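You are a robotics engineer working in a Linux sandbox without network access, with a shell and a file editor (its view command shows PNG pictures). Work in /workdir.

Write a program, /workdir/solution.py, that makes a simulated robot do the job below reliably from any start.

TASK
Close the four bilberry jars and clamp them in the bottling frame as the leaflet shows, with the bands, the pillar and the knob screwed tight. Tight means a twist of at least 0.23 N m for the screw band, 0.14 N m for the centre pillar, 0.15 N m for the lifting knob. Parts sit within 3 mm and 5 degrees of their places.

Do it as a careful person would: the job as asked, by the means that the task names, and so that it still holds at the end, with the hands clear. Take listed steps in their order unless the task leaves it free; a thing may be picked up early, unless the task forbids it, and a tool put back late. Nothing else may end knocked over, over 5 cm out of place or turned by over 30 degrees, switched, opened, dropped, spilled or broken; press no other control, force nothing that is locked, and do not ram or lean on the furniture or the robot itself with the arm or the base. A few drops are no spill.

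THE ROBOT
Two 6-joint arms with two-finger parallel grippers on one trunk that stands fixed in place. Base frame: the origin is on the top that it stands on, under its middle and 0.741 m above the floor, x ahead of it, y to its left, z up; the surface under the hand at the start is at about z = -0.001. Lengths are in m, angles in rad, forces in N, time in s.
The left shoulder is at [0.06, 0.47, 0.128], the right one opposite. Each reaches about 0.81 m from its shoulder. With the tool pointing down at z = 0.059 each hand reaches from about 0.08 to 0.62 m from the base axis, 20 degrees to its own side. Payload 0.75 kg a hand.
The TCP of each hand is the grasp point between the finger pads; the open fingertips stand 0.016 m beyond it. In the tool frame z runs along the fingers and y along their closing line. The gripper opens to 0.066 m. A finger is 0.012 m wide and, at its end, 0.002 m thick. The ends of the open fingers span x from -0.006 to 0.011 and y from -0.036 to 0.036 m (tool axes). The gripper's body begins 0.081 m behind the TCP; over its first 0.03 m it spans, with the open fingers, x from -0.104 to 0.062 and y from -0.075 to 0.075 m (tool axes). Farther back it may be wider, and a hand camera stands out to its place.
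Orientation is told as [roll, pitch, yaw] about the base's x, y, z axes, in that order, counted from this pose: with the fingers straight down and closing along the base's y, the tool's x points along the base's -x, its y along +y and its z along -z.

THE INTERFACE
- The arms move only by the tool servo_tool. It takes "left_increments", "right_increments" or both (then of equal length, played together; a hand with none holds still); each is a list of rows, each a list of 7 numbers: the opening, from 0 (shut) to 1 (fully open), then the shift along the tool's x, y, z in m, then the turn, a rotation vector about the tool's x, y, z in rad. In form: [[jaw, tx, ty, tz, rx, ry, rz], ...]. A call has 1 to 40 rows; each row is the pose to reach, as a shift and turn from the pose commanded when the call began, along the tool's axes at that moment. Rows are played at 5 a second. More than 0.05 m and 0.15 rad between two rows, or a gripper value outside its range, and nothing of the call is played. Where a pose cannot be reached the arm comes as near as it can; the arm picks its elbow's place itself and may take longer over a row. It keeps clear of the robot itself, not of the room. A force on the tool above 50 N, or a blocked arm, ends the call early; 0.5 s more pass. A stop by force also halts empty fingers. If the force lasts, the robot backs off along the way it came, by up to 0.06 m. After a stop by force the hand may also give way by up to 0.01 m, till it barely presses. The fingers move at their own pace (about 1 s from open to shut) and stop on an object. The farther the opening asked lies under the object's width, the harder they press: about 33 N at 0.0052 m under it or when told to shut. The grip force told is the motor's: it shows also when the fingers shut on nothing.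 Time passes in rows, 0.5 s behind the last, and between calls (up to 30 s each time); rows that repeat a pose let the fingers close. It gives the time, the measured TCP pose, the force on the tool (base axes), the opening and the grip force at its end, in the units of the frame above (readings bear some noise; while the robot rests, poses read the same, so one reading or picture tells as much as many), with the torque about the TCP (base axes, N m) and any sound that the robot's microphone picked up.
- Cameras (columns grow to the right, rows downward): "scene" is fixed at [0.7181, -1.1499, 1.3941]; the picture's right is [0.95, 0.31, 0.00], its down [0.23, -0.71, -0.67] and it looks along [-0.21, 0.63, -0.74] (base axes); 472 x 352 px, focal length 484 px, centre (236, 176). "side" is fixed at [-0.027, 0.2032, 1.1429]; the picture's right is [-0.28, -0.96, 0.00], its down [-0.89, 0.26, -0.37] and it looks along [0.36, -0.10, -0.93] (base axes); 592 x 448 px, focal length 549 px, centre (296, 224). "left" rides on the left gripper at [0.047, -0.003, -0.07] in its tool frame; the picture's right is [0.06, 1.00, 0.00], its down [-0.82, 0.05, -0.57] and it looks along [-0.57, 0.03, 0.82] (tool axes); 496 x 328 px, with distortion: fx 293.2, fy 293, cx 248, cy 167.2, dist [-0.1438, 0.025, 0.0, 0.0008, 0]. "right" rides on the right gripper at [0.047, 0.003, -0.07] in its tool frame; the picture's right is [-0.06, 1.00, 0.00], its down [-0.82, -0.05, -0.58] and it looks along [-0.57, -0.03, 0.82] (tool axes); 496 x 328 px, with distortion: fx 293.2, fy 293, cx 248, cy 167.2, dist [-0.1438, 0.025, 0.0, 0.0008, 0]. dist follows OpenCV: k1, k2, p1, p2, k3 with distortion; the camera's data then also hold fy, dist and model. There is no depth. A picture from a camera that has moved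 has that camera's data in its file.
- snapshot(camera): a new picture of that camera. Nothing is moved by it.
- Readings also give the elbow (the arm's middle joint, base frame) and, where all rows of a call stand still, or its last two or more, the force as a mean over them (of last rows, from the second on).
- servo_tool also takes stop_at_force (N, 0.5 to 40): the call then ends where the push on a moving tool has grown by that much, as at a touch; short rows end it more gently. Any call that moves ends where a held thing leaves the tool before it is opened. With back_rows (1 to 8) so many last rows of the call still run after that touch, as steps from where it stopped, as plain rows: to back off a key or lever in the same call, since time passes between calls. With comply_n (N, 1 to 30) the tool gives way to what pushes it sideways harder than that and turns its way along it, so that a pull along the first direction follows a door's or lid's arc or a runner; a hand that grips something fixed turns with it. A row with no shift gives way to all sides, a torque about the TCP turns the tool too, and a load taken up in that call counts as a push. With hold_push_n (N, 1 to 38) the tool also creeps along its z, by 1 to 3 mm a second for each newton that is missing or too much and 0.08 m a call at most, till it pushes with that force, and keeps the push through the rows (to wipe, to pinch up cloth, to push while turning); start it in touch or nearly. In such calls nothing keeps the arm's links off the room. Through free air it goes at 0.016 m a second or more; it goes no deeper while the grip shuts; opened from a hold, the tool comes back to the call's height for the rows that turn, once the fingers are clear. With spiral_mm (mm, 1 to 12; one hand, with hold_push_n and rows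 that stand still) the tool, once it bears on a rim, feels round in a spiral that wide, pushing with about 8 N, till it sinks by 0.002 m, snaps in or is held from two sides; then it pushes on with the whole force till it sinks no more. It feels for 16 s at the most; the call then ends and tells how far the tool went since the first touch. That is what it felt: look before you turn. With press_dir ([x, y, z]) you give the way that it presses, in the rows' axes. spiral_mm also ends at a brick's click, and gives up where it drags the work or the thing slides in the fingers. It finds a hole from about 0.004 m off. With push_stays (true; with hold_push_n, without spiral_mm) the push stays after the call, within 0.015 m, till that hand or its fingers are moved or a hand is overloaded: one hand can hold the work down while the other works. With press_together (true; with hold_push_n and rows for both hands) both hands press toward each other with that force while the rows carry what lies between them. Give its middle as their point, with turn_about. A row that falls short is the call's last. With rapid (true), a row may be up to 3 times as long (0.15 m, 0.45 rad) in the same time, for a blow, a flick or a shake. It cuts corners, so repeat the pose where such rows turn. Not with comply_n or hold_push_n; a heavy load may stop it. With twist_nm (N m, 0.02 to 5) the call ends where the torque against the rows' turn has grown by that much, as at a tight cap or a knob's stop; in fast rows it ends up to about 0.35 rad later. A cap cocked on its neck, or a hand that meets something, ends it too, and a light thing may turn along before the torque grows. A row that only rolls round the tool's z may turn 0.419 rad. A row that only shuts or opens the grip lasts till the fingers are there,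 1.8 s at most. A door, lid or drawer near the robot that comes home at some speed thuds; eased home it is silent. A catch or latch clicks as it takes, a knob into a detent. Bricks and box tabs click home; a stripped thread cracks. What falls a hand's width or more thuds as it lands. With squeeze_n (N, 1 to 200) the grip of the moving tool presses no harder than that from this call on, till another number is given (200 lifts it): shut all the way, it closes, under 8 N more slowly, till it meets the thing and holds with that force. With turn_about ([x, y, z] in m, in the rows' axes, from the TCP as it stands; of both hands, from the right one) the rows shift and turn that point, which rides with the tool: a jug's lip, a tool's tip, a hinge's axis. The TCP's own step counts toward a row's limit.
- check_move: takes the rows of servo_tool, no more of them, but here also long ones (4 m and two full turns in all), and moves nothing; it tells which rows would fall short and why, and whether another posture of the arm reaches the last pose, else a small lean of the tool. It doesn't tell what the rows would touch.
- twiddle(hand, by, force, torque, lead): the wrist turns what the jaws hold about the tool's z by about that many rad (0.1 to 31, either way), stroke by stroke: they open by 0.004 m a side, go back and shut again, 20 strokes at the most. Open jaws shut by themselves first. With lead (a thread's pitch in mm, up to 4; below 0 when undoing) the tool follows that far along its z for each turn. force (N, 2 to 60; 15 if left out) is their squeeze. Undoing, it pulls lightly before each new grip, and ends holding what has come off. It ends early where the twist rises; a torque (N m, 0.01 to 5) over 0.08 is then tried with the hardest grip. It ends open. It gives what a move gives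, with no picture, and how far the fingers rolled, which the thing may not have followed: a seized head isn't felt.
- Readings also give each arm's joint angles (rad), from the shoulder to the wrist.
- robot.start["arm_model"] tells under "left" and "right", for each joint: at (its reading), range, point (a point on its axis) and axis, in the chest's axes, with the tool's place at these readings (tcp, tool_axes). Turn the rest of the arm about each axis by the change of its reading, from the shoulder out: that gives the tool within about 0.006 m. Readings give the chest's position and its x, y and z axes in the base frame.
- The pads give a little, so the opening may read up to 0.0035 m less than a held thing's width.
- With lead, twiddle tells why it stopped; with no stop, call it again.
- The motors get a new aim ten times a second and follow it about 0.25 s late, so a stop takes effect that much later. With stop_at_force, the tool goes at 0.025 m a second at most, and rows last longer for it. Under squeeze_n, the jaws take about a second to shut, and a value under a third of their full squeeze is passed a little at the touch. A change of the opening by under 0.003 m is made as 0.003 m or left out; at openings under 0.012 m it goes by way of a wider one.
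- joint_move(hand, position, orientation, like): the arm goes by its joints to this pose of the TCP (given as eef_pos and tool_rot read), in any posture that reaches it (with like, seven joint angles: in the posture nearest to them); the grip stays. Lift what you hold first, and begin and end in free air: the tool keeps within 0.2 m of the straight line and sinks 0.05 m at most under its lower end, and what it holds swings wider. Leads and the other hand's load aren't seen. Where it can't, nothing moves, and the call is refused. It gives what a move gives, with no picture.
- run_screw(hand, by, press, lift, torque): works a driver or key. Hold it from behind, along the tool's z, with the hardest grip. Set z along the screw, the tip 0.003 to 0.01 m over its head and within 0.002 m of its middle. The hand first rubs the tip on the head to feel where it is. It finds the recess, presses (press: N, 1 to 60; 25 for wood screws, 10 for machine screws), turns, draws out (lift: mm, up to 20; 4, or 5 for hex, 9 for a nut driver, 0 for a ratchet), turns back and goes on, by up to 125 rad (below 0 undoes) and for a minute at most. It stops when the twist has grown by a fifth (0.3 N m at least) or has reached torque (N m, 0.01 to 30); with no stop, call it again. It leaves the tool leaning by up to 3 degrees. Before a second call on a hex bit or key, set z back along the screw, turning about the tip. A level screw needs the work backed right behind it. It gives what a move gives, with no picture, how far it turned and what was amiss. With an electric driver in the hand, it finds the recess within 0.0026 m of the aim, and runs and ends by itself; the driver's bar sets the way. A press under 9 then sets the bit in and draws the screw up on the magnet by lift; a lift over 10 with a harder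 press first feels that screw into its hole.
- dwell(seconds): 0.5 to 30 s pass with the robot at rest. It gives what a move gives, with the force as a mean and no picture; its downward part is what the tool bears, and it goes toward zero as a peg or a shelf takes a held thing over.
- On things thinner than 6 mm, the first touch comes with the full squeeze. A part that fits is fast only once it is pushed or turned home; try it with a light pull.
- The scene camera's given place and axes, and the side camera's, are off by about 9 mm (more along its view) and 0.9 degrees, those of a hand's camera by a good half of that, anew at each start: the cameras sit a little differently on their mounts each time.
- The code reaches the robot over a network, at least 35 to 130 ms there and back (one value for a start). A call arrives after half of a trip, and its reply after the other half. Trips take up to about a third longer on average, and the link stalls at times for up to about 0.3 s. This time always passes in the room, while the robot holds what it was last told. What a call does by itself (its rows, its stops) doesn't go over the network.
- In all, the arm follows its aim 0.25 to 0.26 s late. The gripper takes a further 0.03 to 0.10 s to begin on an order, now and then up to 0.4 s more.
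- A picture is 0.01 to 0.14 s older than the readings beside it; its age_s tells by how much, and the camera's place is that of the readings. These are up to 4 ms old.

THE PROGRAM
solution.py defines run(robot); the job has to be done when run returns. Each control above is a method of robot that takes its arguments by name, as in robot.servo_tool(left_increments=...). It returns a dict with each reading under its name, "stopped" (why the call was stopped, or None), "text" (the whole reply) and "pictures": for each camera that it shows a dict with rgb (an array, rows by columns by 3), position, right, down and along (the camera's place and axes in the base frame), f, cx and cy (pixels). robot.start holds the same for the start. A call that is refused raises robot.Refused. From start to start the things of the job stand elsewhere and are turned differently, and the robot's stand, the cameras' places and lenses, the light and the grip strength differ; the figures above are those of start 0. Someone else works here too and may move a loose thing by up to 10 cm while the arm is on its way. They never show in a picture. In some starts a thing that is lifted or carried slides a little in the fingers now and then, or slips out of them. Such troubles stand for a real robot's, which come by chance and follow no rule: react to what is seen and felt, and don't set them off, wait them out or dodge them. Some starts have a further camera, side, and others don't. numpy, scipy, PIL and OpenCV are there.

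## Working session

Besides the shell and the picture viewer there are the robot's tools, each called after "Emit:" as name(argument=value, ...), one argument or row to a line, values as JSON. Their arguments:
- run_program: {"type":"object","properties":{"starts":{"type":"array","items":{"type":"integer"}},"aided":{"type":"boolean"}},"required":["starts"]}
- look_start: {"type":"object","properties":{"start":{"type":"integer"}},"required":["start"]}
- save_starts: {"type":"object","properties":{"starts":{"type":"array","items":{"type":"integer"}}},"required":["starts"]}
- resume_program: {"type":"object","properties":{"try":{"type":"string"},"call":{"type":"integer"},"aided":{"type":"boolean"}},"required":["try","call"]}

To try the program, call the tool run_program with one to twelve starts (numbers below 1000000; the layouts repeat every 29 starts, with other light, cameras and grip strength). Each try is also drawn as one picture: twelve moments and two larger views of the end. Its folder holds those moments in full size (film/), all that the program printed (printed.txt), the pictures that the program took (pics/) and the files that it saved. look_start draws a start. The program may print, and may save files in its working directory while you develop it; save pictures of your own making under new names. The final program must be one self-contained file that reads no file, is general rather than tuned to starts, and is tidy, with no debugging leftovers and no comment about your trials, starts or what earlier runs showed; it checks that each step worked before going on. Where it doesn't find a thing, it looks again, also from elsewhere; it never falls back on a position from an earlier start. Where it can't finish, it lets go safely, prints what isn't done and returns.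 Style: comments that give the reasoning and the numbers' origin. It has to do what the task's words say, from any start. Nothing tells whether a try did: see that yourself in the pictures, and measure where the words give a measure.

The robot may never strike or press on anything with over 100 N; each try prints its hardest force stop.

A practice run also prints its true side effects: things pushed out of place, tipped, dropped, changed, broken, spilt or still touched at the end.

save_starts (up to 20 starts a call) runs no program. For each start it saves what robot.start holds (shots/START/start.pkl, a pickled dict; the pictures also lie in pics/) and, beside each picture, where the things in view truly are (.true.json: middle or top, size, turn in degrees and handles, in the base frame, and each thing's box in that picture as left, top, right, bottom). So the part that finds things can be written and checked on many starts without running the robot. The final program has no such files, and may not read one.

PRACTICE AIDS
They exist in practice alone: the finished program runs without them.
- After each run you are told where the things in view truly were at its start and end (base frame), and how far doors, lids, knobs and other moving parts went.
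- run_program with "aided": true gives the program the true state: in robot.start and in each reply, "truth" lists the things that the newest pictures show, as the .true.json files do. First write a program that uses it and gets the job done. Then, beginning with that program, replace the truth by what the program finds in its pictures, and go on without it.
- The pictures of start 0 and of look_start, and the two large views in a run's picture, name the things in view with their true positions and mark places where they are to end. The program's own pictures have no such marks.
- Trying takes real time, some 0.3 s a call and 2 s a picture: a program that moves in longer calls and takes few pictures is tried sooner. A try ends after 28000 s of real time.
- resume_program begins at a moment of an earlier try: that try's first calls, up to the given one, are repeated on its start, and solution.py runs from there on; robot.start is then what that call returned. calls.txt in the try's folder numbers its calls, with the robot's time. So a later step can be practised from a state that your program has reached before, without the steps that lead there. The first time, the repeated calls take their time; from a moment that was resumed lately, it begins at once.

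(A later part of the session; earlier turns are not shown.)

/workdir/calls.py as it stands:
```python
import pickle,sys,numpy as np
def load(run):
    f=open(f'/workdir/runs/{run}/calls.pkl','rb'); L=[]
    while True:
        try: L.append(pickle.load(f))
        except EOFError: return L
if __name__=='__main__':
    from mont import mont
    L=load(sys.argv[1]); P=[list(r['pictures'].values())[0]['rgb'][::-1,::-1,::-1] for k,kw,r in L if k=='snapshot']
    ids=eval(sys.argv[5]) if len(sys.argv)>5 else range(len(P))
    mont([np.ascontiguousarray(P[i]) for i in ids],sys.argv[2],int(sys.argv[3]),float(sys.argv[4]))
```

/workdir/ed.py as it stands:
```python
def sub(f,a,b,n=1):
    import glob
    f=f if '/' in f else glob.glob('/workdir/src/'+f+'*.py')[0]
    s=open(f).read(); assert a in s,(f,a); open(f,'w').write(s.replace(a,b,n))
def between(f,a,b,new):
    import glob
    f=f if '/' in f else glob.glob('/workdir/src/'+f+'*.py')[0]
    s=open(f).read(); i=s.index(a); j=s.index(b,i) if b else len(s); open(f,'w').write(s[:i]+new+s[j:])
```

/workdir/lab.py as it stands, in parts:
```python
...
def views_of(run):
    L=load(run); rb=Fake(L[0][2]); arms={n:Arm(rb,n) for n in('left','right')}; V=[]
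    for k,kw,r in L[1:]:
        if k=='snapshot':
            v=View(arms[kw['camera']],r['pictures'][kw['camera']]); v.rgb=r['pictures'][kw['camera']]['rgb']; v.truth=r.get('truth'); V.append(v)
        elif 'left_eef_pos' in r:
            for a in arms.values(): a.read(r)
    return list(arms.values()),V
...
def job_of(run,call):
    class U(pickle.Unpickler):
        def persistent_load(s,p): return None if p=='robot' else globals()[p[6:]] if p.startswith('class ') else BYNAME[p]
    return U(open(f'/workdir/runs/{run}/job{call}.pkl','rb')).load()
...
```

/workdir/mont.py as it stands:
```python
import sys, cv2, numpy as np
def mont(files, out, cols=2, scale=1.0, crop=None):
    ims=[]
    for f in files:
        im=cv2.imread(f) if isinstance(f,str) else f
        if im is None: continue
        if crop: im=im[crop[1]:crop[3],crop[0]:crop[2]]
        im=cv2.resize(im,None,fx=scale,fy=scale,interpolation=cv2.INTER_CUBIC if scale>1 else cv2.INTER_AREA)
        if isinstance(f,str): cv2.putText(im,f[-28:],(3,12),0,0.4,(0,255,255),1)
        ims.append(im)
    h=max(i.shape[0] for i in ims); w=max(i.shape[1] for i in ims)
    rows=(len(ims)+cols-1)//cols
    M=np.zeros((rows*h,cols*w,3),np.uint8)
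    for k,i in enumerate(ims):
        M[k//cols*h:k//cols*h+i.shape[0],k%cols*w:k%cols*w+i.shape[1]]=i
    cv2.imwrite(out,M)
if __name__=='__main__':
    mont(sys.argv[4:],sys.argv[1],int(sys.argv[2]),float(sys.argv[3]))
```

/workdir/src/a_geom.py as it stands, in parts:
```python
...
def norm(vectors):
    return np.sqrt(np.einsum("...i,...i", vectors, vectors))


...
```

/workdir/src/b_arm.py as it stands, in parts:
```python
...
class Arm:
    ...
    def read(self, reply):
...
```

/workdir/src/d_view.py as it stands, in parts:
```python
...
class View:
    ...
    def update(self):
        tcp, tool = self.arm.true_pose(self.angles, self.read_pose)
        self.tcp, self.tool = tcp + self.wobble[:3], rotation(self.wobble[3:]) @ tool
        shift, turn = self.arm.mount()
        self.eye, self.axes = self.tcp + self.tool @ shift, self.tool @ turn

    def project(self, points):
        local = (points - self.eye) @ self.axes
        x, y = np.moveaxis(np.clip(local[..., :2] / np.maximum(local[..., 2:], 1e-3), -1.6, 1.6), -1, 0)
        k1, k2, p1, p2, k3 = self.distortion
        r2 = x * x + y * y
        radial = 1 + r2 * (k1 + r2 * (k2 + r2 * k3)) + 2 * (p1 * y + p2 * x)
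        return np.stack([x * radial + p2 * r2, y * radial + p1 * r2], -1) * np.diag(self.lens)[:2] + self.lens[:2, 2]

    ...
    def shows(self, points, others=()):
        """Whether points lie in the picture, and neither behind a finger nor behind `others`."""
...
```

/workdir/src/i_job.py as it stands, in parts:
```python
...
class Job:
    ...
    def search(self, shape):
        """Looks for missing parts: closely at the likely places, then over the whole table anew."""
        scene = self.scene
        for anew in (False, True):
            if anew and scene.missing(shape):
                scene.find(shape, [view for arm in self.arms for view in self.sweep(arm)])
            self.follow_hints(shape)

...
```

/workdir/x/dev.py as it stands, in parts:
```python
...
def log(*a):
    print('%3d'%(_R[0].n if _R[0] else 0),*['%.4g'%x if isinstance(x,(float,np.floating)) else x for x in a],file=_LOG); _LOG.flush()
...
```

View /workdir/runs/044_start92/film.png

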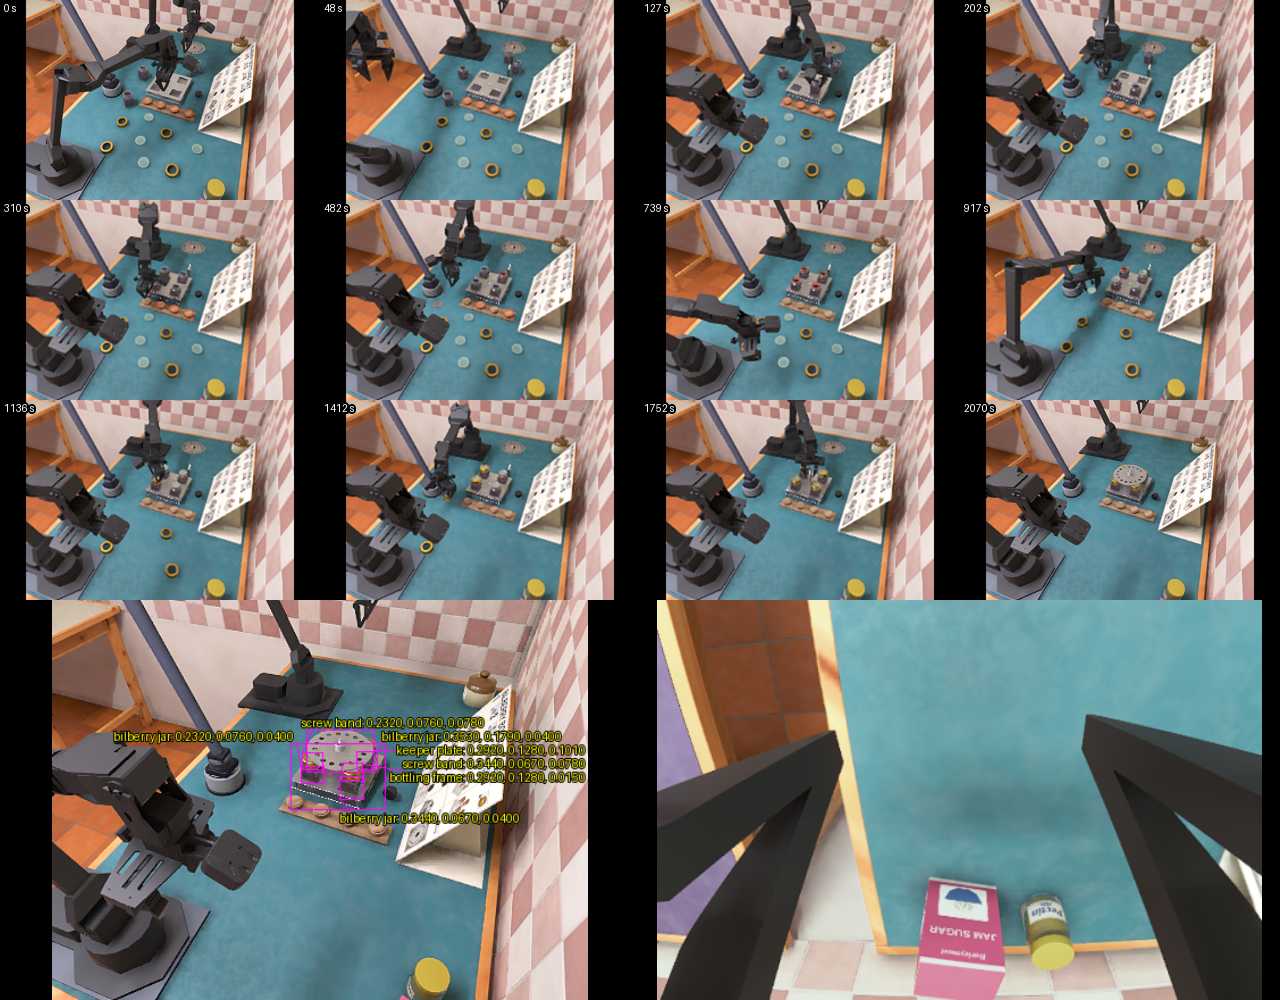

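```bash
cd /workdir && cat > /tmp/a.py <<'E'
from lab import *
import glob
run='044_start92'; L=load(run); j=job_of(run,930); arms,V=views_of(run); ids=[i for i,x in enumerate(L) if x[0]=='snapshot']
for a,b in zip(arms,j.arms): a.errors=b.errors; a.table_tint=b.table_tint
ims=[]; P=np.array([.454,.089,.005])
for i,v in zip(ids,V):
    v.update()
    if i in(915,917) or (i>930 and v.shows(P) and norm(v.eye-P)<.36):
        p=v.project(P if i>930 else np.array([.466,.115,.01])); im=cv2.resize(cv2.getRectSubPix(np.ascontiguousarray(v.rgb[...,::-1]),(110,110),tuple(map(float,p))),None,fx=2.2,fy=2.2,interpolation=cv2.INTER_CUBIC)[::-1,::-1]
        im=(255*(im/255)**.6).astype('u1').copy(); cv2.putText(im,str(i),(2,12),0,.45,(0,255,255)); ims.append(im)
ims=ims[:10]; cv2.imwrite('/tmp/m.png',np.vstack([np.hstack(ims[:5]),np.hstack(ims[5:])]))
print([t for i in(929,930,936,940,1000) for t in L[i][2].get('truth') or [] if 'knob' in t['name']])
print(L[930][2]['text'][:600])
E
python3 - < /tmp/a.py; grep -c "left the tool" runs/04[134]*/log.txt | grep -v ":0"; grep -H "slipped out\|slid in" runs/0[234]*/log.txt | cut -c1-120
```

```text
runs/043_start69/log.txt:1
runs/043_start86/log.txt:1
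runs/044_start92/log.txt:1
runs/037_start1/log.txt: 59 TROUBLE the jar slipped out of the fingers
runs/037_start1/log.txt: 90 TROUBLE the jar slipped out of the fingers
runs/037_start7/log.txt: 91 TROUBLE the jar slipped out of the fingers
runs/040_start12/log.txt:125 TROUBLE the jar slipped out of the fingers
runs/040_start12/log.txt:546 TROUBLE the glass disc slipped out of the fingers
runs/040_start21/log.txt:398 TROUBLE the glass disc slipped out of the fingers
runs/040_start21/log.txt:423 TROUBLE the glass disc slipped out of the fingers
runs/040_start23/log.txt:280 TROUBLE the sealing ring slipped out of the fingers
runs/044_start92/log.txt:930 TROUBLE the lifting knob slipped out of the fingersTraceback (most recent call last):
  File "<stdin>", line 3, in <module>
  File "/workdir/lab.py", line 218, in job_of
    return U(open(f'/workdir/runs/{run}/job{call}.pkl','rb')).load()
             ~~~~^^^^^^^^^^^^^^^^^^^^^^^^^^^^^^^^^^^^^^^^^^^
FileNotFoundError: [Errno 2] No such file or directory: '/workdir/runs/044_start92/job930.pkl'
```

View /tmp/m.png

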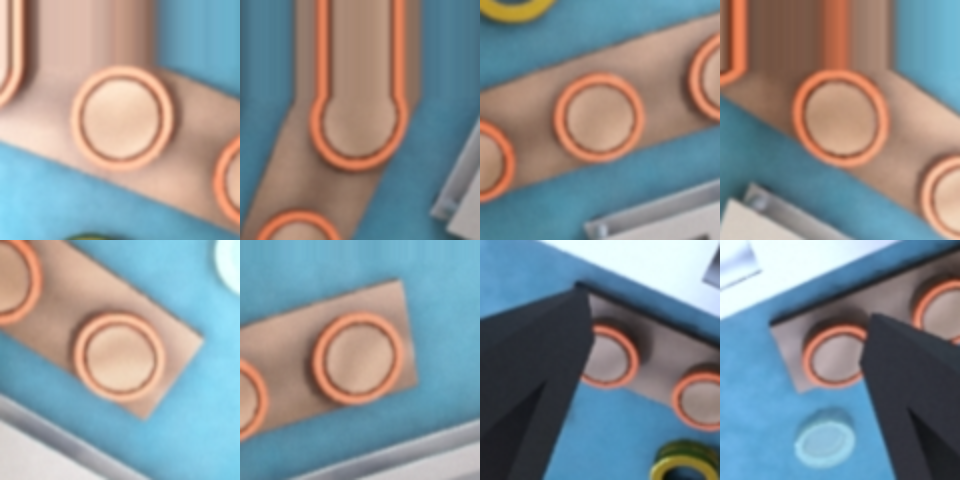

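```bash
cd /workdir && sed -i 's/job_of(run,930)/job_of(run,913)/; s#/tmp/m.png#/tmp/k1.png#' /tmp/a.py; python3 - < /tmp/a.py; grep -H "left the tool" runs/0[234]*/log.txt | cut -c1-100 | head -30
```

```text
[]
time: 1916.9
left_eef_pos: [0.465, 0.1191, 0.0665]
left_tool_rot: [-0.085, -0.017, 2.553]
left_wrist_force: [-0.5, 0.7, 0.4]
left_moment: [0.1, 0.05, 0.0]
left_gripper_width: 0.0101
left_grasp_force: 0.2
left_joint angles: [0.744, 0.733, 0.0, 0.99, -0.082, 1.449, -2.976]
left_elbow: [0.2399, 0.3041, 0.3109]
right_eef_pos: [0.2548, -0.4688, 0.3007]
right_tool_rot: [0.0, 0.134, -0.029]
right_wrist_force: [1.7, 0.1, 2.4]
right_moment: [0.05, 0.17, 0.05]
right_gripper_width: 0.066
right_grasp_force: 0.1
right_joint angles: [0.002, -0.426, 0.0, 1.752, 0.003, 1.95, 0.031]
right_elbow: [-0.0101, -0.4
runs/020_start0/log.txt:146    [servo_tool] stopped in row 2 (right hand): the held thing left the t
runs/020_start0/log.txt:202    [servo_tool] stopped in row 5 (right hand): the held thing left the t
runs/020_start0/log.txt:204    [servo_tool] stopped in row 3 (right hand): the held thing left the t
runs/020_start0/log.txt:208    [servo_tool] stopped in row 3 (right hand): the held thing left the t
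runs/020_start0/log.txt:234    [servo_tool] stopped in row 5 (right hand): the held thing left the t
runs/020_start0/log.txt:238    [servo_tool] stopped in row 3 (right hand): the held thing left the t
runs/020_start0/log.txt:267    [servo_tool] stopped in row 5 (right hand): the held thing left the t
runs/020_start0/log.txt:296    [servo_tool] stopped in row 5 (right hand): the held thing left the t
runs/020_start0/log.txt:298    [servo_tool] stopped in row 3 (right hand): the held thing left the t
runs/020_start0/log.txt:320    [servo_tool] stopped in row 5 (right hand): the held thing left the t
runs/021_start1/log.txt:175    [servo_tool] stopped in row 4 (right hand): the held thing left the t
runs/028_start1/log.txt:118    [servo_tool] stopped in row 2 (left hand): the held thing left the to
runs/028_start1/log.txt:183    [servo_tool] stopped in row 4 (right hand): the held thing left the t
runs/032_start1/log.txt:436    [servo_tool] stopped in row 2 (right hand): the held thing left the t
runs/034_start1/log.txt:192    [servo_tool] stopped in row 4 (left hand): the held thing left the to
runs/034_start1/log.txt:193    [servo_tool] stopped in row 3 (left hand): the held thing left the to
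runs/034_start1/log.txt:228    [servo_tool] stopped in row 5 (right hand): the held thing left the t
runs/034_start1/log.txt:229    [servo_tool] stopped in row 3 (right hand): the held thing left the t
runs/034_start1/log.txt:319    [servo_tool] stopped in row 4 (left hand): the held thing left the to
runs/034_start2/log.txt:217    [servo_tool] stopped in row 5 (right hand): the held thing left the t
runs/034_start2/log.txt:240    [servo_tool] stopped in row 2 (left hand): the held thing left the to
runs/034_start2/log.txt:254    [servo_tool] stopped in row 2 (left hand): the held thing left the to
runs/034_start2/log.txt:267    [servo_tool] stopped in row 1 (left hand): the held thing left the to
runs/034_start2/log.txt:360    [servo_tool] stopped in row 6 (right hand): the held thing left the t
runs/034_start2/log.txt:419    [servo_tool] stopped in row 5 (right hand): the held thing left the t
runs/034_start2/log.txt:420    [servo_tool] stopped in row 3 (right hand): the held thing left the t
runs/034_start7/log.txt:273    [servo_tool] stopped in row 2 (right hand): the held thing left the t
runs/034_start7/log.txt:310    [servo_tool] stopped in row 6 (right hand): the held thing left the t
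runs/035_start2/log.txt:228    [servo_tool] stopped in row 1 (right hand): the held thing left the t
runs/035_start2/log.txt:259    [servo_tool] stopped in row 2 (right hand): the held thing left the t
```

View /tmp/k1.png

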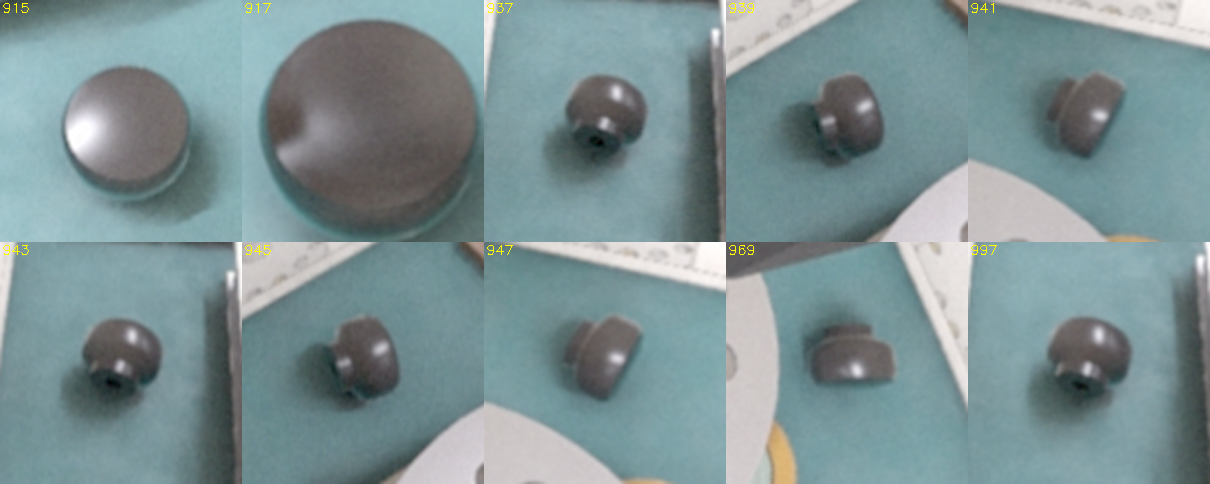

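```bash
cd /workdir && for x in 037_start1:59 037_start1:90 037_start7:91 040_start12:125 040_start12:546 040_start21:398 040_start21:423 040_start23:280; do r=${x%:*}; n=${x#*:}; echo "== $r"; grep -v "centre\|lower\|SEE\|SAVED" runs/$r/log.txt | awk -v n=$n '$1>=n-8 && $1<=n+12' | cut -c1-130 | head -7; done; python3 - <<'E'
import glob,re,numpy as np
np.set_printoptions(precision=1,suppress=True,linewidth=200)
R=[]
for f in sorted(glob.glob('runs/04[134]*/log.txt')):
    L=open(f).read().split('\n'); done=False
    for k,l in enumerate(L):
        if '=====' in l: h=l; P=[]; done=False
        if '  pose' in l: P.append([float(x) for g in re.findall(r'\[(.*?)\]',l)[:2] for x in g.split()])
        if 'RESULT sealing' in l and not done and 'ring' in h:
            done=True; t=float(l.split('tilt ')[1].split()[0]); R.append((t,*P[-2],*P[-1],len(P),float(h.split('lean ')[1].split()[0])))
            if t>3: print(f[5:16],l[:4],np.array(R[-1]),re.search(r'd (\[.*)',L[k-1]).group(1))
R=np.array(R); print(len(R)); print(np.percentile(R[R[:,0]<3],[0,10,50,90,100],axis=0))
E
```

```text
== 037_start1
 58   shut [-0.46  0.34 -1.25] [ 4. -1.  0.] 0.0517 23.3
 59    [servo_tool] stopped in row 10 (left hand): the held thing left the tool | STOP
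 59 TROUBLE the jar slipped out of the fingers
 63 SEARCH jar False [499.74 393.51 124.21]
 70   found jar 0.7561 0.6539 [491.54 388.64  75.96]
 70 ===== jar left lean 0 cost 0.2632 [491.54 388.64  75.96] [292.64  50.23  82.96]
== 037_start1
 89   pose [-1.27 -0.38 18.89] tilt [ 1. -3.] F [-1.  3. -1.] w 0.0454
 89   pose [-1.27 -0.38 18.89] tilt [ 1. -3.] F [-1.  3. -1.] w 0.0454
 90   pose [ 0.73  0.49 11.03] tilt [-6.  3.] F [ 3. -2. 19.] w 0.0454
 90 TROUBLE the jar slipped out of the fingers
 94 SEARCH jar False [292.96  50.44  94.39]
100 SEARCH jar False [490.82 389.03  75.9 ]
== 037_start7
 89   shut [ 7.05 -1.24  9.45] [-0.  0. -0.] 0.0514 27.5
 91    [servo_tool] stopped in row 1 (left hand): the held thing left the tool | STOP
 91 TROUBLE the jar slipped out of the fingers
 95 SEARCH jar False [485.71  16.25 130.75]
102   found jar 0.6784 0.7198 [486.7   28.39  80.54]
102 ===== jar left lean 0.4 cost 6.079 [486.7   28.39  80.54] [271.48 -82.63  87.76]
== 040_start12
123   shut [ 0.06 -1.   -0.59] [ 1. -2.  2.] 0.0514 33.2
125    [servo_tool] stopped in row 4 (left hand): the held thing left the tool | STOP
125 TROUBLE the jar slipped out of the fingers
129 SEARCH jar False [262.4  191.52 206.61]
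136   found jar 0.745 0.6973 [301.88 211.08  81.51]
136 ===== jar left lean 0.1 cost 0.8734 [301.88 211.08  81.51] [294.6  -26.91  89.06]
== 040_start12
545   shut [0.04 0.24 0.37] [-1. -1.  0.] 0.0444 13.2
546    [servo_tool] stopped in row 4 (left hand): the held thing left the tool | STOP
546 TROUBLE the glass disc slipped out of the fingers
550 SEARCH glass disc False [146.46  87.11  19.  ]
557   found glass disc 0.6288 0.9634 [140.13  86.23  12.51]
557 ===== glass disc left lean 0.05 cost 0.6031 [140.13  86.23  12.51] [408.59  83.85  94.71]
== 040_start21
397   shut [ 1.02 -0.92 -0.08] [-2.  3.  1.] 0.0443 15.5
398    [servo_tool] stopped in row 3 (left hand): the held thing left the tool | STOP
398 TROUBLE the glass disc slipped out of the fingers
402 SEARCH glass disc False [425.59  35.86  13.24]
409   found glass disc 0.6381 0.9763 [431.29  32.55   5.8 ]
409 ===== glass disc left lean 0.1 cost 1.986 [431.29  32.55   5.8 ] [320.7  208.76  87.73]
== 040_start21
422   shut [ 0.5   0.38 -0.16] [ 8. -8. -0.] 0.0443 15
423    [servo_tool] stopped in row 3 (left hand): the held thing left the tool | STOP
423 TROUBLE the glass disc slipped out of the fingers
427 SEARCH glass disc False [433.09  31.28  11.28]
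434   found glass disc 0.6521 0.9738 [429.57  33.27   5.8 ]
434 ===== glass disc left lean 0.1 cost 1.935 [429.57  33.27   5.8 ] [320.7  208.76  87.73]
== 040_start23
278   shut [0.61 1.7  0.24] [-0.  2. -1.] 0.0034 16.4
280    [servo_tool] stopped in row 15 (right hand): the held thing left the tool | STOP
280 TROUBLE the sealing ring slipped out of the fingers
284 SEARCH sealing ring False [336.33 -54.06 160.21]
291   found sealing ring 0.4938 1 [416.04 -61.57  92.63]
291   found sealing ring 0.6663 0.1508 [ 694.08 -230.51   30.99]
291   found sealing ring 0.5308 0.4439 [ 533.05 -173.94    6.87]
043_start66 267  [  5.    1.1  -2.2   1.1 -20.  -39.    0.6  -0.7   0.7 -26.  -49.    2.    0.1] [-0.45 -2.76 -0.94] [-68.3   53.36  12.96]
043_start81 351  [ 10.5   0.4  -1.3   0.6 -36.  -33.    0.1  -0.8   0.4 -36.  -38.    2.    0. ] [-0.23  4.9   0.63] [178.4   41.57  -1.89]
044_start94 339  [  5.8   1.4  -2.3   2.1  40.  -29.    0.5  -1.4   1.6  46.  -28.    2.    0.1] [-0.79  4.86 -0.78] [ 99.02  17.53 -10.  ]
105
[[  0.1  -1.   -2.5  -0.8 -57.  -48.   -1.2  -1.8  -0.9 -64.  -54.    2.    0. ]
 [  0.3  -0.6  -2.    0.4 -45.9 -41.9  -0.6  -1.3   0.3 -50.9 -45.    2.    0. ]
 [  0.6  -0.1  -1.5   0.8 -25.  -24.    0.1  -0.8   0.8 -28.5 -27.    2.    0. ]
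 [  1.    0.7  -1.1   1.4  48.   -3.1   0.7  -0.1   1.4  55.   -4.1   2.    0.1]
 [  1.7   2.   -0.4   2.1  58.   25.    1.3   0.6   1.9  63.   34.    2.    0.2]]
```

```bash
cd /workdir && wc -l src/*.py x/*.py mk.sh lr ed.py && cat mk.sh && cat src/i_job.py
```

```text
   167 src/a_geom.py
   318 src/b_arm.py
   134 src/c_shapes.py
   182 src/d_view.py
    69 src/e_calib.py
   112 src/f_find.py
   238 src/g_scene.py
   218 src/h_plan.py
   473 src/i_job.py
    13 src/j_run.py
    82 x/base0.py
    79 x/dev.py
    26 x/e1.py
    29 x/e2.py
    20 x/e3.py
    15 x/e4.py
    18 x/e5.py
    86 x/e6.py
     9 x/full.py
    18 x/probe.py
     1 x/r.py
    47 x/vis0.py
     2 mk.sh
    19 lr
     8 ed.py
  2383 total
#!/bin/bash
cat src/*.py "$@" > solution.py; python3 -m py_compile solution.py; date
# ----------------------------------------------------------------------------------------
# Handling one part
# ----------------------------------------------------------------------------------------


def approach(arm, tcp, axes):
    """Level to above a pose, then down to it."""
    over = arm.within_reach(np.array([*tcp[:2], arm.tcp[2]]), axes), axes
    if arm.go(between((arm.tcp, arm.axes), over, 0.025, 0.13) + between(over, (tcp, axes), 0.012, 0.13)):
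        arm.fix_command()
        arm.line(tcp, axes, 0.012)


def tilted_back(arm, point, axes, drop):
    """The axes that turn into the given ones while the shoulder lowers a point by `drop`."""
    motion = arm.motion_at(point)[:, 1]
    return rotation(motion[3:] * drop / motion[2]) @ axes


def straddle(arm, aim, axes, grounded):
    """Lowers the open fingers to a grip; if `grounded`, till their tips stand on what bears the part."""
    for _ in range(3):  # the shoulder sticks and slips, and may end some millimetres too deep
        arm.creep(PADS, aim + 0.007 * UP, tilted_back(arm, PADS, axes, 0.007))
        arm.centre(PADS, aim, 0.0008)
        arm.lower(PADS, aim[2], 0.005 * grounded)
        arm.poise()
        if grounded or arm.tool.at(PADS)[2] > aim[2] - 0.002:
            break


def level_axes(arm, axes, seat, rise):
    """The planned axes, corrected for how the part sits in the fingers, as far as reach allows."""
    for share in (1, 0.5, 0):
        level = rotation(share * (arm.grip is not CRADLE) * np.cross(axes @ arm.held.axes[:, 2], UP)) @ axes
        if seat.shape is JAR:
            level = about_z(wrap(yaw_of(seat.axes) - yaw_of(level @ arm.held.axes), np.pi / 2)) @ level
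        if arm.reaches(seat.top + rise * UP - level @ arm.held.top, level):
            break
    return level


def set_down(arm, axes, seat, fit):
    """Centres the held part over its seat and lowers it till it rests. Tells how much too high."""
    foot, aim = arm.held.foot, seat.foot
    axes, hook = level_axes(arm, axes, seat, fit.entry + 0.01), np.zeros(3)
    if fit is FITS[RING]:
        # The ring's free side goes first, low and a little too far, and is drawn back against the neck.
        axes, hook = rotation(0.05 * ahead_of(axes)) @ axes, -0.0015 * axes[:, 1] * [1, 1, 0]
    rest = max(fit.thread, fit.ledge + ((foot - FINGER[1:3]) @ axes[2]).max())
    entry = max(fit.entry, rest)
    inside = max(entry - 0.006, rest)

    def height():
        log('  pose', (arm.tool.at(foot) - aim) @ about_z(yaw_of(axes)) * 1e3, 'tilt', ((arm.axes @ arm.held.axes)[:2, 2] * 1e3).round(), 'F', arm.force.round(), 'w', arm.width)
        return arm.tool.at(foot)[2] - aim[2]

    def sink(level, passed, radii):
        """Lowers the part toward a level, and stirs it while it rests on a rim above `passed`."""
        for radius in (0, *radii):
            if radius:
                log('  STIR', radius)
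                arm.stir(foot, aim, radius, 16, True)
            arm.lower(foot, aim[2] + level, 0.005 if level == rest else 0.001)
            if height() < passed:
                return True
        return False

    start = tilted_back(arm, foot, axes, 0.01)
    approach(arm, aim + hook + (entry + 0.014) * UP - start @ foot, start)
    arm.creep(foot, aim + hook + (entry + 0.009) * UP, start)
    arm.centre(foot, aim + hook + entry * UP, 0.0005 if fit.entry else 0.005)
    if sink(inside, max(entry - 0.0025, inside + 0.002), (0.004, 0.006, 0.008) if fit.entry else ()) and inside > rest:
        if inside > rest + 0.004:
            arm.creep(foot, np.array([*arm.tool.at(foot)[:2], aim[2] + rest + 0.003]), axes, 0.01)
        sink(rest, rest + 0.0035, (0.003, 0.005))
    if hook.any():
        shake = np.outer([0, 1, -1, 0.5, 0], MM * ahead_of(axes))
        arm.sway(foot, np.linspace(0, aim - 0.8 * hook - arm.tool.at(foot), 5) + shake, True)
    return height() - rest


def let_go(arm):
    """Opens the fingers a little, draws them up clear and backs off to where the camera sees the part."""
    grip, arm.held = arm.grip, None
    arm.poise()
    arm.set_fingers(OPEN if grip is CRADLE else min(arm.width + (0.012 if grip.y else 0.008), OPEN))
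    clear = arm.tcp + (grip.touch + grip.beyond + 0.012) * UP
    arm.line(arm.within_reach(clear, arm.axes), arm.axes, 0.012)
    arm.grip, arm.opening = None, OPEN
    back = clear + 0.015 * UP - 0.025 * ahead_of(arm.axes) + grip.y * arm.axes[:, 1]
    arm.line(arm.within_reach(back, arm.axes), arm.axes)


def tighten(arm, torque):
    """Turns on in small steps with the hardest grip, well past a torque or till the pads slip.
    Tells whether the torque was passed; the wrist's own friction adds up to 0.06 N m to the reading."""
    arm.set_fingers(0, 200)
    goal, end, most = 1.4 * torque + 0.06, arm.angles[5] + 0.25, 0.0
    for _ in range(25):
        # The wrist gives by about a tenth of a rad for each N m.
        stopped = arm.roll(np.clip(0.1 * (goal + 0.02 - arm.twist), 0.008, 0.03), 0.01)
        most = max(most, arm.twist)
        log('    tight R %.3f tq %.2f' % (arm.angles[5], arm.twist), arm.force.round(), arm.width)
        if stopped or most > goal or arm.angles[5] > end:
            break
    return most > 1.1 * torque + 0.06


def grip_anew(arm, axes, top, first_roll):
    """Opens, rolls the wrist back and shuts again on a part that stands on its thread."""
    grip, point = arm.grip, np.array([0, 0, TIP - arm.grip.beyond])
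    # The grip has drawn the hand onto the part's axis, so that is where it stays.
    middle = np.array([*arm.tool.at(point)[:2], top - grip.touch])
    for _ in range(3):
        arm.poise()
        arm.set_fingers(min(grip.width + 0.012, OPEN))
        if not arm.command_known:
            arm.fix_command()
        if norm((middle - arm.tool.at(point)) * [1, 1, 0.6]) > 0.0025 or norm(arm.axes[:, 2] - axes[:, 2]) > 0.03:
            arm.creep(point, middle, rotation(np.cross(arm.axes[:, 2], axes[:, 2])) @ arm.axes, 0.01)
            arm.centre(point, middle, MM)
        # Sixths of a turn bring the pads back on the pillar's flats.
        arm.roll(-np.pi / 3 * max((arm.angles[5] - first_roll) // (np.pi / 3), 0), 0.4)
        arm.lower(point, middle[2])
        arm.set_fingers(0, grip.squeeze)
        if abs(arm.width - grip.width) < 0.004:
            return True
        log('  REGRIP', arm.width)
        middle[2] -= 0.002
    return False


def screw(arm, axes, seat, rolls):
    """Screws down the part that the hand has set on its thread, stroke by stroke between two
    rolls of the wrist. It has to come tight at the thread's end, neither before nor never."""
    fit, held, turned = FITS[seat.shape], arm.held, 0.0
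    whole = 2 * np.pi * fit.thread / fit.pitch
    arm.held = None  # whatever happens now, it must not be carried off
    for _ in range(80):
        begin = arm.angles[5]
        arm.poise(sinking=True)
        stopped = arm.roll(max(rolls[1] - begin, 0), 0.1, fit.pitch, twist_nm=0.12)
        if stopped and turned + arm.angles[5] - begin < 0.6 * whole:
            # It binds early, as when cocked; turned back a little, it finds its thread.
            log('  BINDS')
            arm.roll(max(rolls[0] - arm.angles[5], -0.8), 0.1, fit.pitch)
        elif stopped and tighten(arm, fit.torque):
            log('  SCREWED', seat.shape.name, turned + arm.angles[5] - begin, arm.twist, (arm.tcp[2] - TIP + arm.grip.beyond + arm.grip.touch - seat.top[2]) * 1e3)
            return
        turned += arm.angles[5] - begin
        log('  stroke %.2f R %.2f' % (turned, arm.angles[5]), (arm.tool.at([0, 0, TIP - arm.grip.beyond]) + arm.grip.touch * UP - seat.top) * 1e3, (arm.axes[:2, 2] * 1e3).round(), arm.force.round(), arm.width, state(seat))
        if turned > 2 * whole + 4 * np.pi:
            arm.held = held
            raise Trouble(f"the {seat.shape.name} does not take its thread")
        if not grip_anew(arm, axes, seat.top[2] + fit.thread * max(1 - turned / whole, 0), rolls[0]):
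            break
    raise Stuck(f"the {seat.shape.name} could not be screwed home")


# ----------------------------------------------------------------------------------------
# The job
# ----------------------------------------------------------------------------------------

# Poses as Arm.polar_pose takes them. The first looks sweep the table; the last five go round
# the frame with the wrist turned ever farther, which tells the joints' offsets apart.
PARKED = (0.0, 0.2, 0.3, -0.1)
SWEEP = [(inward, 0.2, 0.3, -0.15) for inward in (-0.7, -0.2, 0.3, 0.8, 1.3, 1.85)]
ROUND = [(1.15, 0.38, 0.26, 0, 1.0), (1.0, 0.42, 0.26, 0, 0.2), (0.9, 0.42, 0.26, 0.1, -0.6),
         (0.9, 0.42, 0.26, 0, -1.4), (1.0, 0.42, 0.24, -0.1, -2.3)]


class Job:
    def __init__(self, robot):
        self.robot = robot
        self.arms = [Arm(robot, "left"), Arm(robot, "right")]
        self.scene = Scene(self.arms)
        self.busy = self.arms[1]  # the arm that is not parked
        self.frame_lost = False

    def look(self, arm):
        return View(arm, self.robot.snapshot(camera=arm.name)["pictures"][arm.name])

    def check_hold(self, arm):
        """Fingers that have lost a part either meet or do not press."""
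        if arm.held and arm.grip is not CRADLE and (arm.width < 0.0015 or arm.pinch < 3):
            part, arm.held = arm.tool.outside(arm.held), None
            raise self.scene.lose(part, "slipped out of the fingers")

    def travel(self, arm, tcp, axes):
        """A long way. Only one arm is ever over the work; the other is parked first."""
        if self.busy not in (arm, None):
            self.park()
        self.busy = arm
        # Not every stop has a cause: a soft ring counts as having left the tool whenever it yields.
        for _ in range(4):
            if not arm.command_known and arm.tcp[2] > 0.05:
                arm.fix_command()
            mapped = self.scene.room is not None
            stopped = arm.go(route(self.scene, arm, tcp, axes) if mapped else arm.arc((arm.tcp, arm.axes), (tcp, axes)))
            self.check_hold(arm)
            if not stopped:
                return
            if norm(arm.tcp - arm.within_reach(tcp, axes)) < 0.015:
                arm.fix_command()
                return
            if "robot's body" in stopped and gap_to_trunk(arm.tcp) < 0.15:
                arm.line(arm.tcp + [0, np.copysign(0.02, arm.tcp[1]), 0], arm.axes)
        raise Trouble(f"the {arm.name} arm did not get through: {stopped}")

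    def park(self):
        if self.busy:
            self.travel(self.busy, *self.busy.polar_pose(*PARKED))
            self.busy.command_known = False  # a stop of the other arm resets this one's command too
        self.busy = None

    def tour(self, arm, poses):
        views = []
        for pose in poses:
            self.travel(arm, *pose)
            views.append(self.look(arm))
        arm.table_tint = arm.table_tint or table_tint(views)
        return views

    def sweep(self, arm):
        return self.tour(arm, [arm.polar_pose(*pose) for pose in SWEEP + ROUND])

    def look_round(self, place):
        """Views of a place and of some 15 cm round it, from three sides."""
        arm, turns = min(self.arms, key=lambda arm: norm(place - arm.links.shoulder)), np.linspace(-2.4, 2.4, 17)
        axes = tool_axes(arm.bearing_to(place) + turns)
        tcp = cruising(self.scene, arm, place * [1, 1, 0] - 0.11 * ahead_of(axes), axes)
        costs = crowding(self.scene, tcp, axes) + 100 * ~arm.reaches(tcp, axes) + turns**2 / 2
        chosen = []
        for _ in range(3):
            chosen.append(costs.argmin())
            costs += 5 * (abs(turns - turns[chosen[-1]]) < 0.8)
        return self.tour(arm, [(tcp[k], axes[k]) for k in sorted(chosen)])

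    def survey(self):
        views = []
        for arm in self.arms:
            own = self.sweep(arm)
            if not self.scene.calibrate(own):
                raise Stuck("the bottling frame was not found")
            views += own
        self.scene.adjust(views)
        self.scene.take_stock(views)
        if closer := [view for shape in PARTS for view in self.follow_hints(shape)]:
            self.scene.map_room(views + closer)

    def search(self, shape):
        """Looks for missing parts: closely at the likely places, then over the whole table anew."""
        scene = self.scene
        for anew in (False, True):
            if anew and scene.missing(shape):
                scene.find(shape, [view for arm in self.arms for view in self.sweep(arm)])
            self.follow_hints(shape)

    def follow_hints(self, shape):
        views = []
        for place in self.scene.hints[shape][:4]:
            if self.scene.missing(shape):
                log('SEARCH', shape.name, False, place * 1e3)
                views += self.look_round(place)
                self.scene.find(shape, views[-3:])
        self.scene.hints[shape] = []
        return views

    def find_frame(self):
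        """Looks for the frame from three sides, in case that it has been moved."""
        found = [self.scene.follow_frame(view) or self.scene.follow_frame(view, shift=0.04)
                 for view in self.look_round(self.scene.frame.top)]
        self.frame_lost = not any(found)

    def locate(self, arm, part, axes, shift, turn):
        """Measures a loose part anew, and returns the tool's axes, squared with its flats if it has any."""
        seen = sight_loose(self.look(arm), part, shift, turn, self.scene.tall([part]))
        show('take', seen)
        if not is_there(seen):
            raise self.scene.lose(part, "is not where it was")
        change = rotation_vector(seen.thing.axes @ part.axes.T)
        part.become(seen.thing)
        if norm(change) > 0.15:
            raise Trouble(f"the {part.shape.name} needs another grip")
        return about_z(change[2]) @ axes

    def take(self, part, leg):
        scene, arm, grip, axes = self.scene, leg.arm, leg.grip, leg.take
        log('=====', part.shape.name, arm.name, 'lean', tilt_of(axes), 'cost', leg.cost, part.top * 1e3, leg.target.top * 1e3)
        self.travel(arm, first_look(scene, part, grip, axes), axes)
        axes = self.locate(arm, part, axes, 0.005, 0.2)
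        arm.grip, arm.opening = grip, grip.gape
        approach(arm, grip_place(part, grip, axes) + (grip.touch + grip.beyond + 0.012) * UP, axes)
        axes = self.locate(arm, part, axes, 0.002, 0.05)
        aim = grip_place(part, grip, axes) + axes @ PADS
        straddle(arm, aim, axes, part.shape is RING)
        arm.set_fingers(grip.width if grip is CRADLE else 0, grip.squeeze)
        log('  shut', (arm.tool.at(PADS) - aim) @ axes * 1e3, arm.force.round(), arm.width, arm.pinch)
        if abs(arm.width - grip.width) > 0.003 or (grip is CRADLE and arm.pinch > 5):
            raise Trouble(f"the fingers did not close properly on the {part.shape.name}")
        top = aim + axes @ [grip.x - PADS[0], 0, -grip.beyond] + grip.touch * UP
        arm.held = arm.tool.inside(Thing(part.shape, top, about_z(yaw_of(arm.axes) + np.pi / 2)))
        arm.held.top[1] = grip.y
        scene.loose.remove(part)
        scene.hints[part.shape].append(part.top)
        # The first rows are short, so that a ring slides gently off its peg.
        arm.go([(arm.within_reach(arm.tcp + rise * MM * UP, axes), arm.axes) for rise in (1, 3, 6, 9, 12, 18, 26, 36, 50)])
        self.check_hold(arm)
        if abs(arm.width - grip.width) > 0.004:
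            arm.lower(PADS, aim[2])
            arm.held = None
            raise scene.lose(part, "slid in the fingers")

    def sight_held(self, view):
        """Measures how the part sits in the fingers; it may have slid or swung about their closing line."""
        arm, part = view.arm, view.arm.tool.outside(view.arm.held)
        flat = part.shape in (RING, DISC)
        swing = 0.01 if part.shape is KNOB else 0.04  # its few, soft edges cannot tell a lean
        spread = np.array([0.002, 0.0005, 0.003, 0.08, 0.12, 0] if flat else [0.002, 0.0005, 0.002, 0.005, swing, 0.005])
        slide = np.eye(6)[2] * arm.grip.touch / 4
        seen = Sighting(view, part, spread, axes=view.tool)
        slid = Sighting(view, part.moved(-slide), 3 * spread + slide / 2, axes=view.tool)
        seen = slid if slid.support > seen.support + 0.08 else seen
        show('held', seen)
        if not is_there(seen, 0.42 if part.shape is KNOB else 0.55):
            raise Trouble(f"the {part.shape.name} does not show in the fingers")
        arm.held = arm.tool.inside(seen.thing)
        return seen.thing

    def sight_stack(self, view, stack, others=()):
        """Measures the frame and the uppermost part of a stack anew."""
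        missed = self.scene.follow_frame(view, others) is False and not self.scene.follow_frame(view, others, 0.008)
        if len(stack) > 1:
            guess = self.scene.seat(stack, stack[-1].shape)
            guess.shape = MOUTH if guess.shape is JAR else guess.shape
            seen = Sighting(view, guess, standing(MM), others)
            show('target', seen)
            if seen.support > 0.5 and seen.seen > 0.5:
                stack[-1].become(seen.thing)
                return
        if missed:
            self.frame_lost = True
            raise Trouble("the bottling frame is not where it was")

    def lay(self, leg):
        """Lays the held part on the table and returns it."""
        arm, spot = leg.arm, leg.target
        self.travel(arm, grip_place(spot, leg.grip, leg.put) + 0.04 * UP, leg.put)
        set_down(arm, leg.put, spot, Fit())
        spot.axes = about_z(yaw_of(arm.axes @ arm.held.axes))
        self.scene.loose.append(spot)
        if arm.grip is CRADLE:
            self.shed_ring(arm, spot)
        let_go(arm)
        return spot

    def shed_ring(self, arm, ring):
        """A cradled ring may stay wedged on one finger, 1 cm up; a light squeeze springs it free."""
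        arm.poise()
        for squeeze in (0.04, 0.037, 0.034, 0.03):
            arm.set_fingers(OPEN)
            seen = Sighting(self.look(arm), ring, [0.005, 0.005, 0.005, 0.02, 0.02, 0])
            show('shed', seen)
            if seen.support > 0.5 and seen.thing.top[2] < ring.top[2] + 0.005:
                ring.top[:2] = seen.thing.top[:2]
                return
            log('  WEDGED')
            arm.set_fingers(squeeze)

    def put(self, leg, stack):
        """Sets the held part on its stack, screws it tight if it has a thread, and checks it."""
        scene, arm, shape = self.scene, leg.arm, leg.target.shape
        self.travel(arm, lookout(scene, leg.target, leg.grip, leg.put), leg.put)
        view = self.look(arm)
        part = self.sight_held(view)
        if shape is not PLATE:
            self.sight_stack(view, stack, [part] * (shape is not RING))
        seat, fit = scene.seat(stack, shape), FITS[shape]
        if shape in (DISC, BAND):  # should it have to come off again, what lies under it may come along
            scene.doubted.append(stack[-1])
        excess = set_down(arm, leg.put, seat, fit)
        self.check_hold(arm)
        if excess > 0.005:
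            raise Trouble(f"the {shape.name} does not go in")
        if fit.thread:
            screw(arm, leg.put, seat, stroke_range(scene, arm, stack, tilt_of(leg.put)))
        if shape is PILLAR:
            seat.axes = about_z(yaw_of(arm.axes) + np.pi / 2)
        let_go(arm)
        log('  ex %.1f' % (excess * 1e3))
        # A part that came tight at its thread's end is home; the others are looked at.
        stack.append(seat if fit.thread else self.inspect(arm, stack, shape))
        log('  PUT', shape.name, state(seat))

    def inspect(self, arm, stack, shape):
        """Returns the part on its seat if it shows there, home and level; in doubt it looks twice."""
        scene, sightings, errors = self.scene, [], []
        for second in (False, True):
            if second:
                arm.line(arm.within_reach(arm.tcp + 0.02 * UP - 0.04 * ahead_of(arm.axes), arm.axes), arm.axes)
            view = self.look(arm)
            scene.follow_frame(view, [scene.seat(stack, shape)])
            seat = scene.seat(stack, shape)
            seen = sight_seated(view, seat, scene.tall(stack))
            show('set', seen)
            log('  RESULT', shape.name, (seen.thing.top - seat.top) * 1e3, 'tilt %.1f' % np.degrees(tilt_of(seen.thing.axes)), 'sup %.2f' % seen.support, state(seat))
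            if is_there(seen):
                sightings.append(seen)
                errors.append((seen.thing.top - seat.top, seen.thing.axes[:, 2]))
                off, normal = np.mean(errors, 0)
                # A disc that leans on its soft ring by up to 7 degrees is pressed level by the band.
                if norm(normal[:2]) < (0.12 if shape is DISC else 0.052) and norm(off[:2]) < 0.0035 and off[2] < 0.003:
                    return seat
        if not sightings:
            raise scene.lose(seat, "is not on its seat")
        scene.loose.append(max(sightings, key=lambda seen: seen.support).thing)
        raise Trouble(f"the {shape.name} sits askew")

    def fit(self, part, stack):
        """Brings one part onto its stack, by way of a handier place if need be."""
        scene, seat = self.scene, self.scene.seat(stack, part.shape)
        for _ in range(2):
            if not (leg := detour(scene, self.arms, part, seat)):
                break
            self.take(part, leg)
            part = self.lay(leg)
        leg = best_leg(scene, self.arms, part, GRIPS[part.shape], seat)
        if leg.cost == np.inf:
            raise Trouble(f"the {part.shape.name} or its place is out of reach")
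        if stack[-1] in scene.doubted and part.gap(seat.top) > 0:
            self.travel(leg.arm, first_look(scene, seat, leg.grip, leg.put), leg.put)
            under = stack.pop()
            stack.append(self.inspect(leg.arm, stack, under.shape))
        if part.shape is PLATE:  # in the hand it hides the frame, so that is measured now
            self.travel(leg.arm, lookout(scene, seat, leg.grip, leg.put), leg.put)
            self.sight_stack(self.look(leg.arm), stack)
        self.take(part, leg)
        self.put(leg, stack)

    def free_hand(self):
        """Lays on the table what a hand still carries, or else just opens it and draws it back."""
        arm = self.busy
        try:
            if arm and arm.held:
                self.scene.lose(self.lay(way_to_table(self.scene, arm)), "was laid down")
        except Trouble:
            if arm.held:
                raise
        if arm and arm.grip:
            let_go(arm)

    def assemble(self):
        """Fits the parts kind by kind. After a trouble it starts over from what it then sees."""
        scene, troubles = self.scene, dict.fromkeys(PARTS, 0)
        while shape := next(filter(scene.waiting, PARTS), None):
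            try:
                if self.frame_lost:
                    self.find_frame()
                if scene.hints[shape] or not scene.lying(shape):
                    self.search(shape)
                if scene.lying(shape):
                    self.fit(*next_pair(scene, self.arms, shape))
                elif scene.waiting(shape):
                    raise Stuck(f"a {shape.name} was not found")
            except Trouble as trouble:
                log('TROUBLE', trouble)
                troubles[shape] += 1
                if troubles[shape] > 15:
                    raise
                self.free_hand()
            save(self)
```

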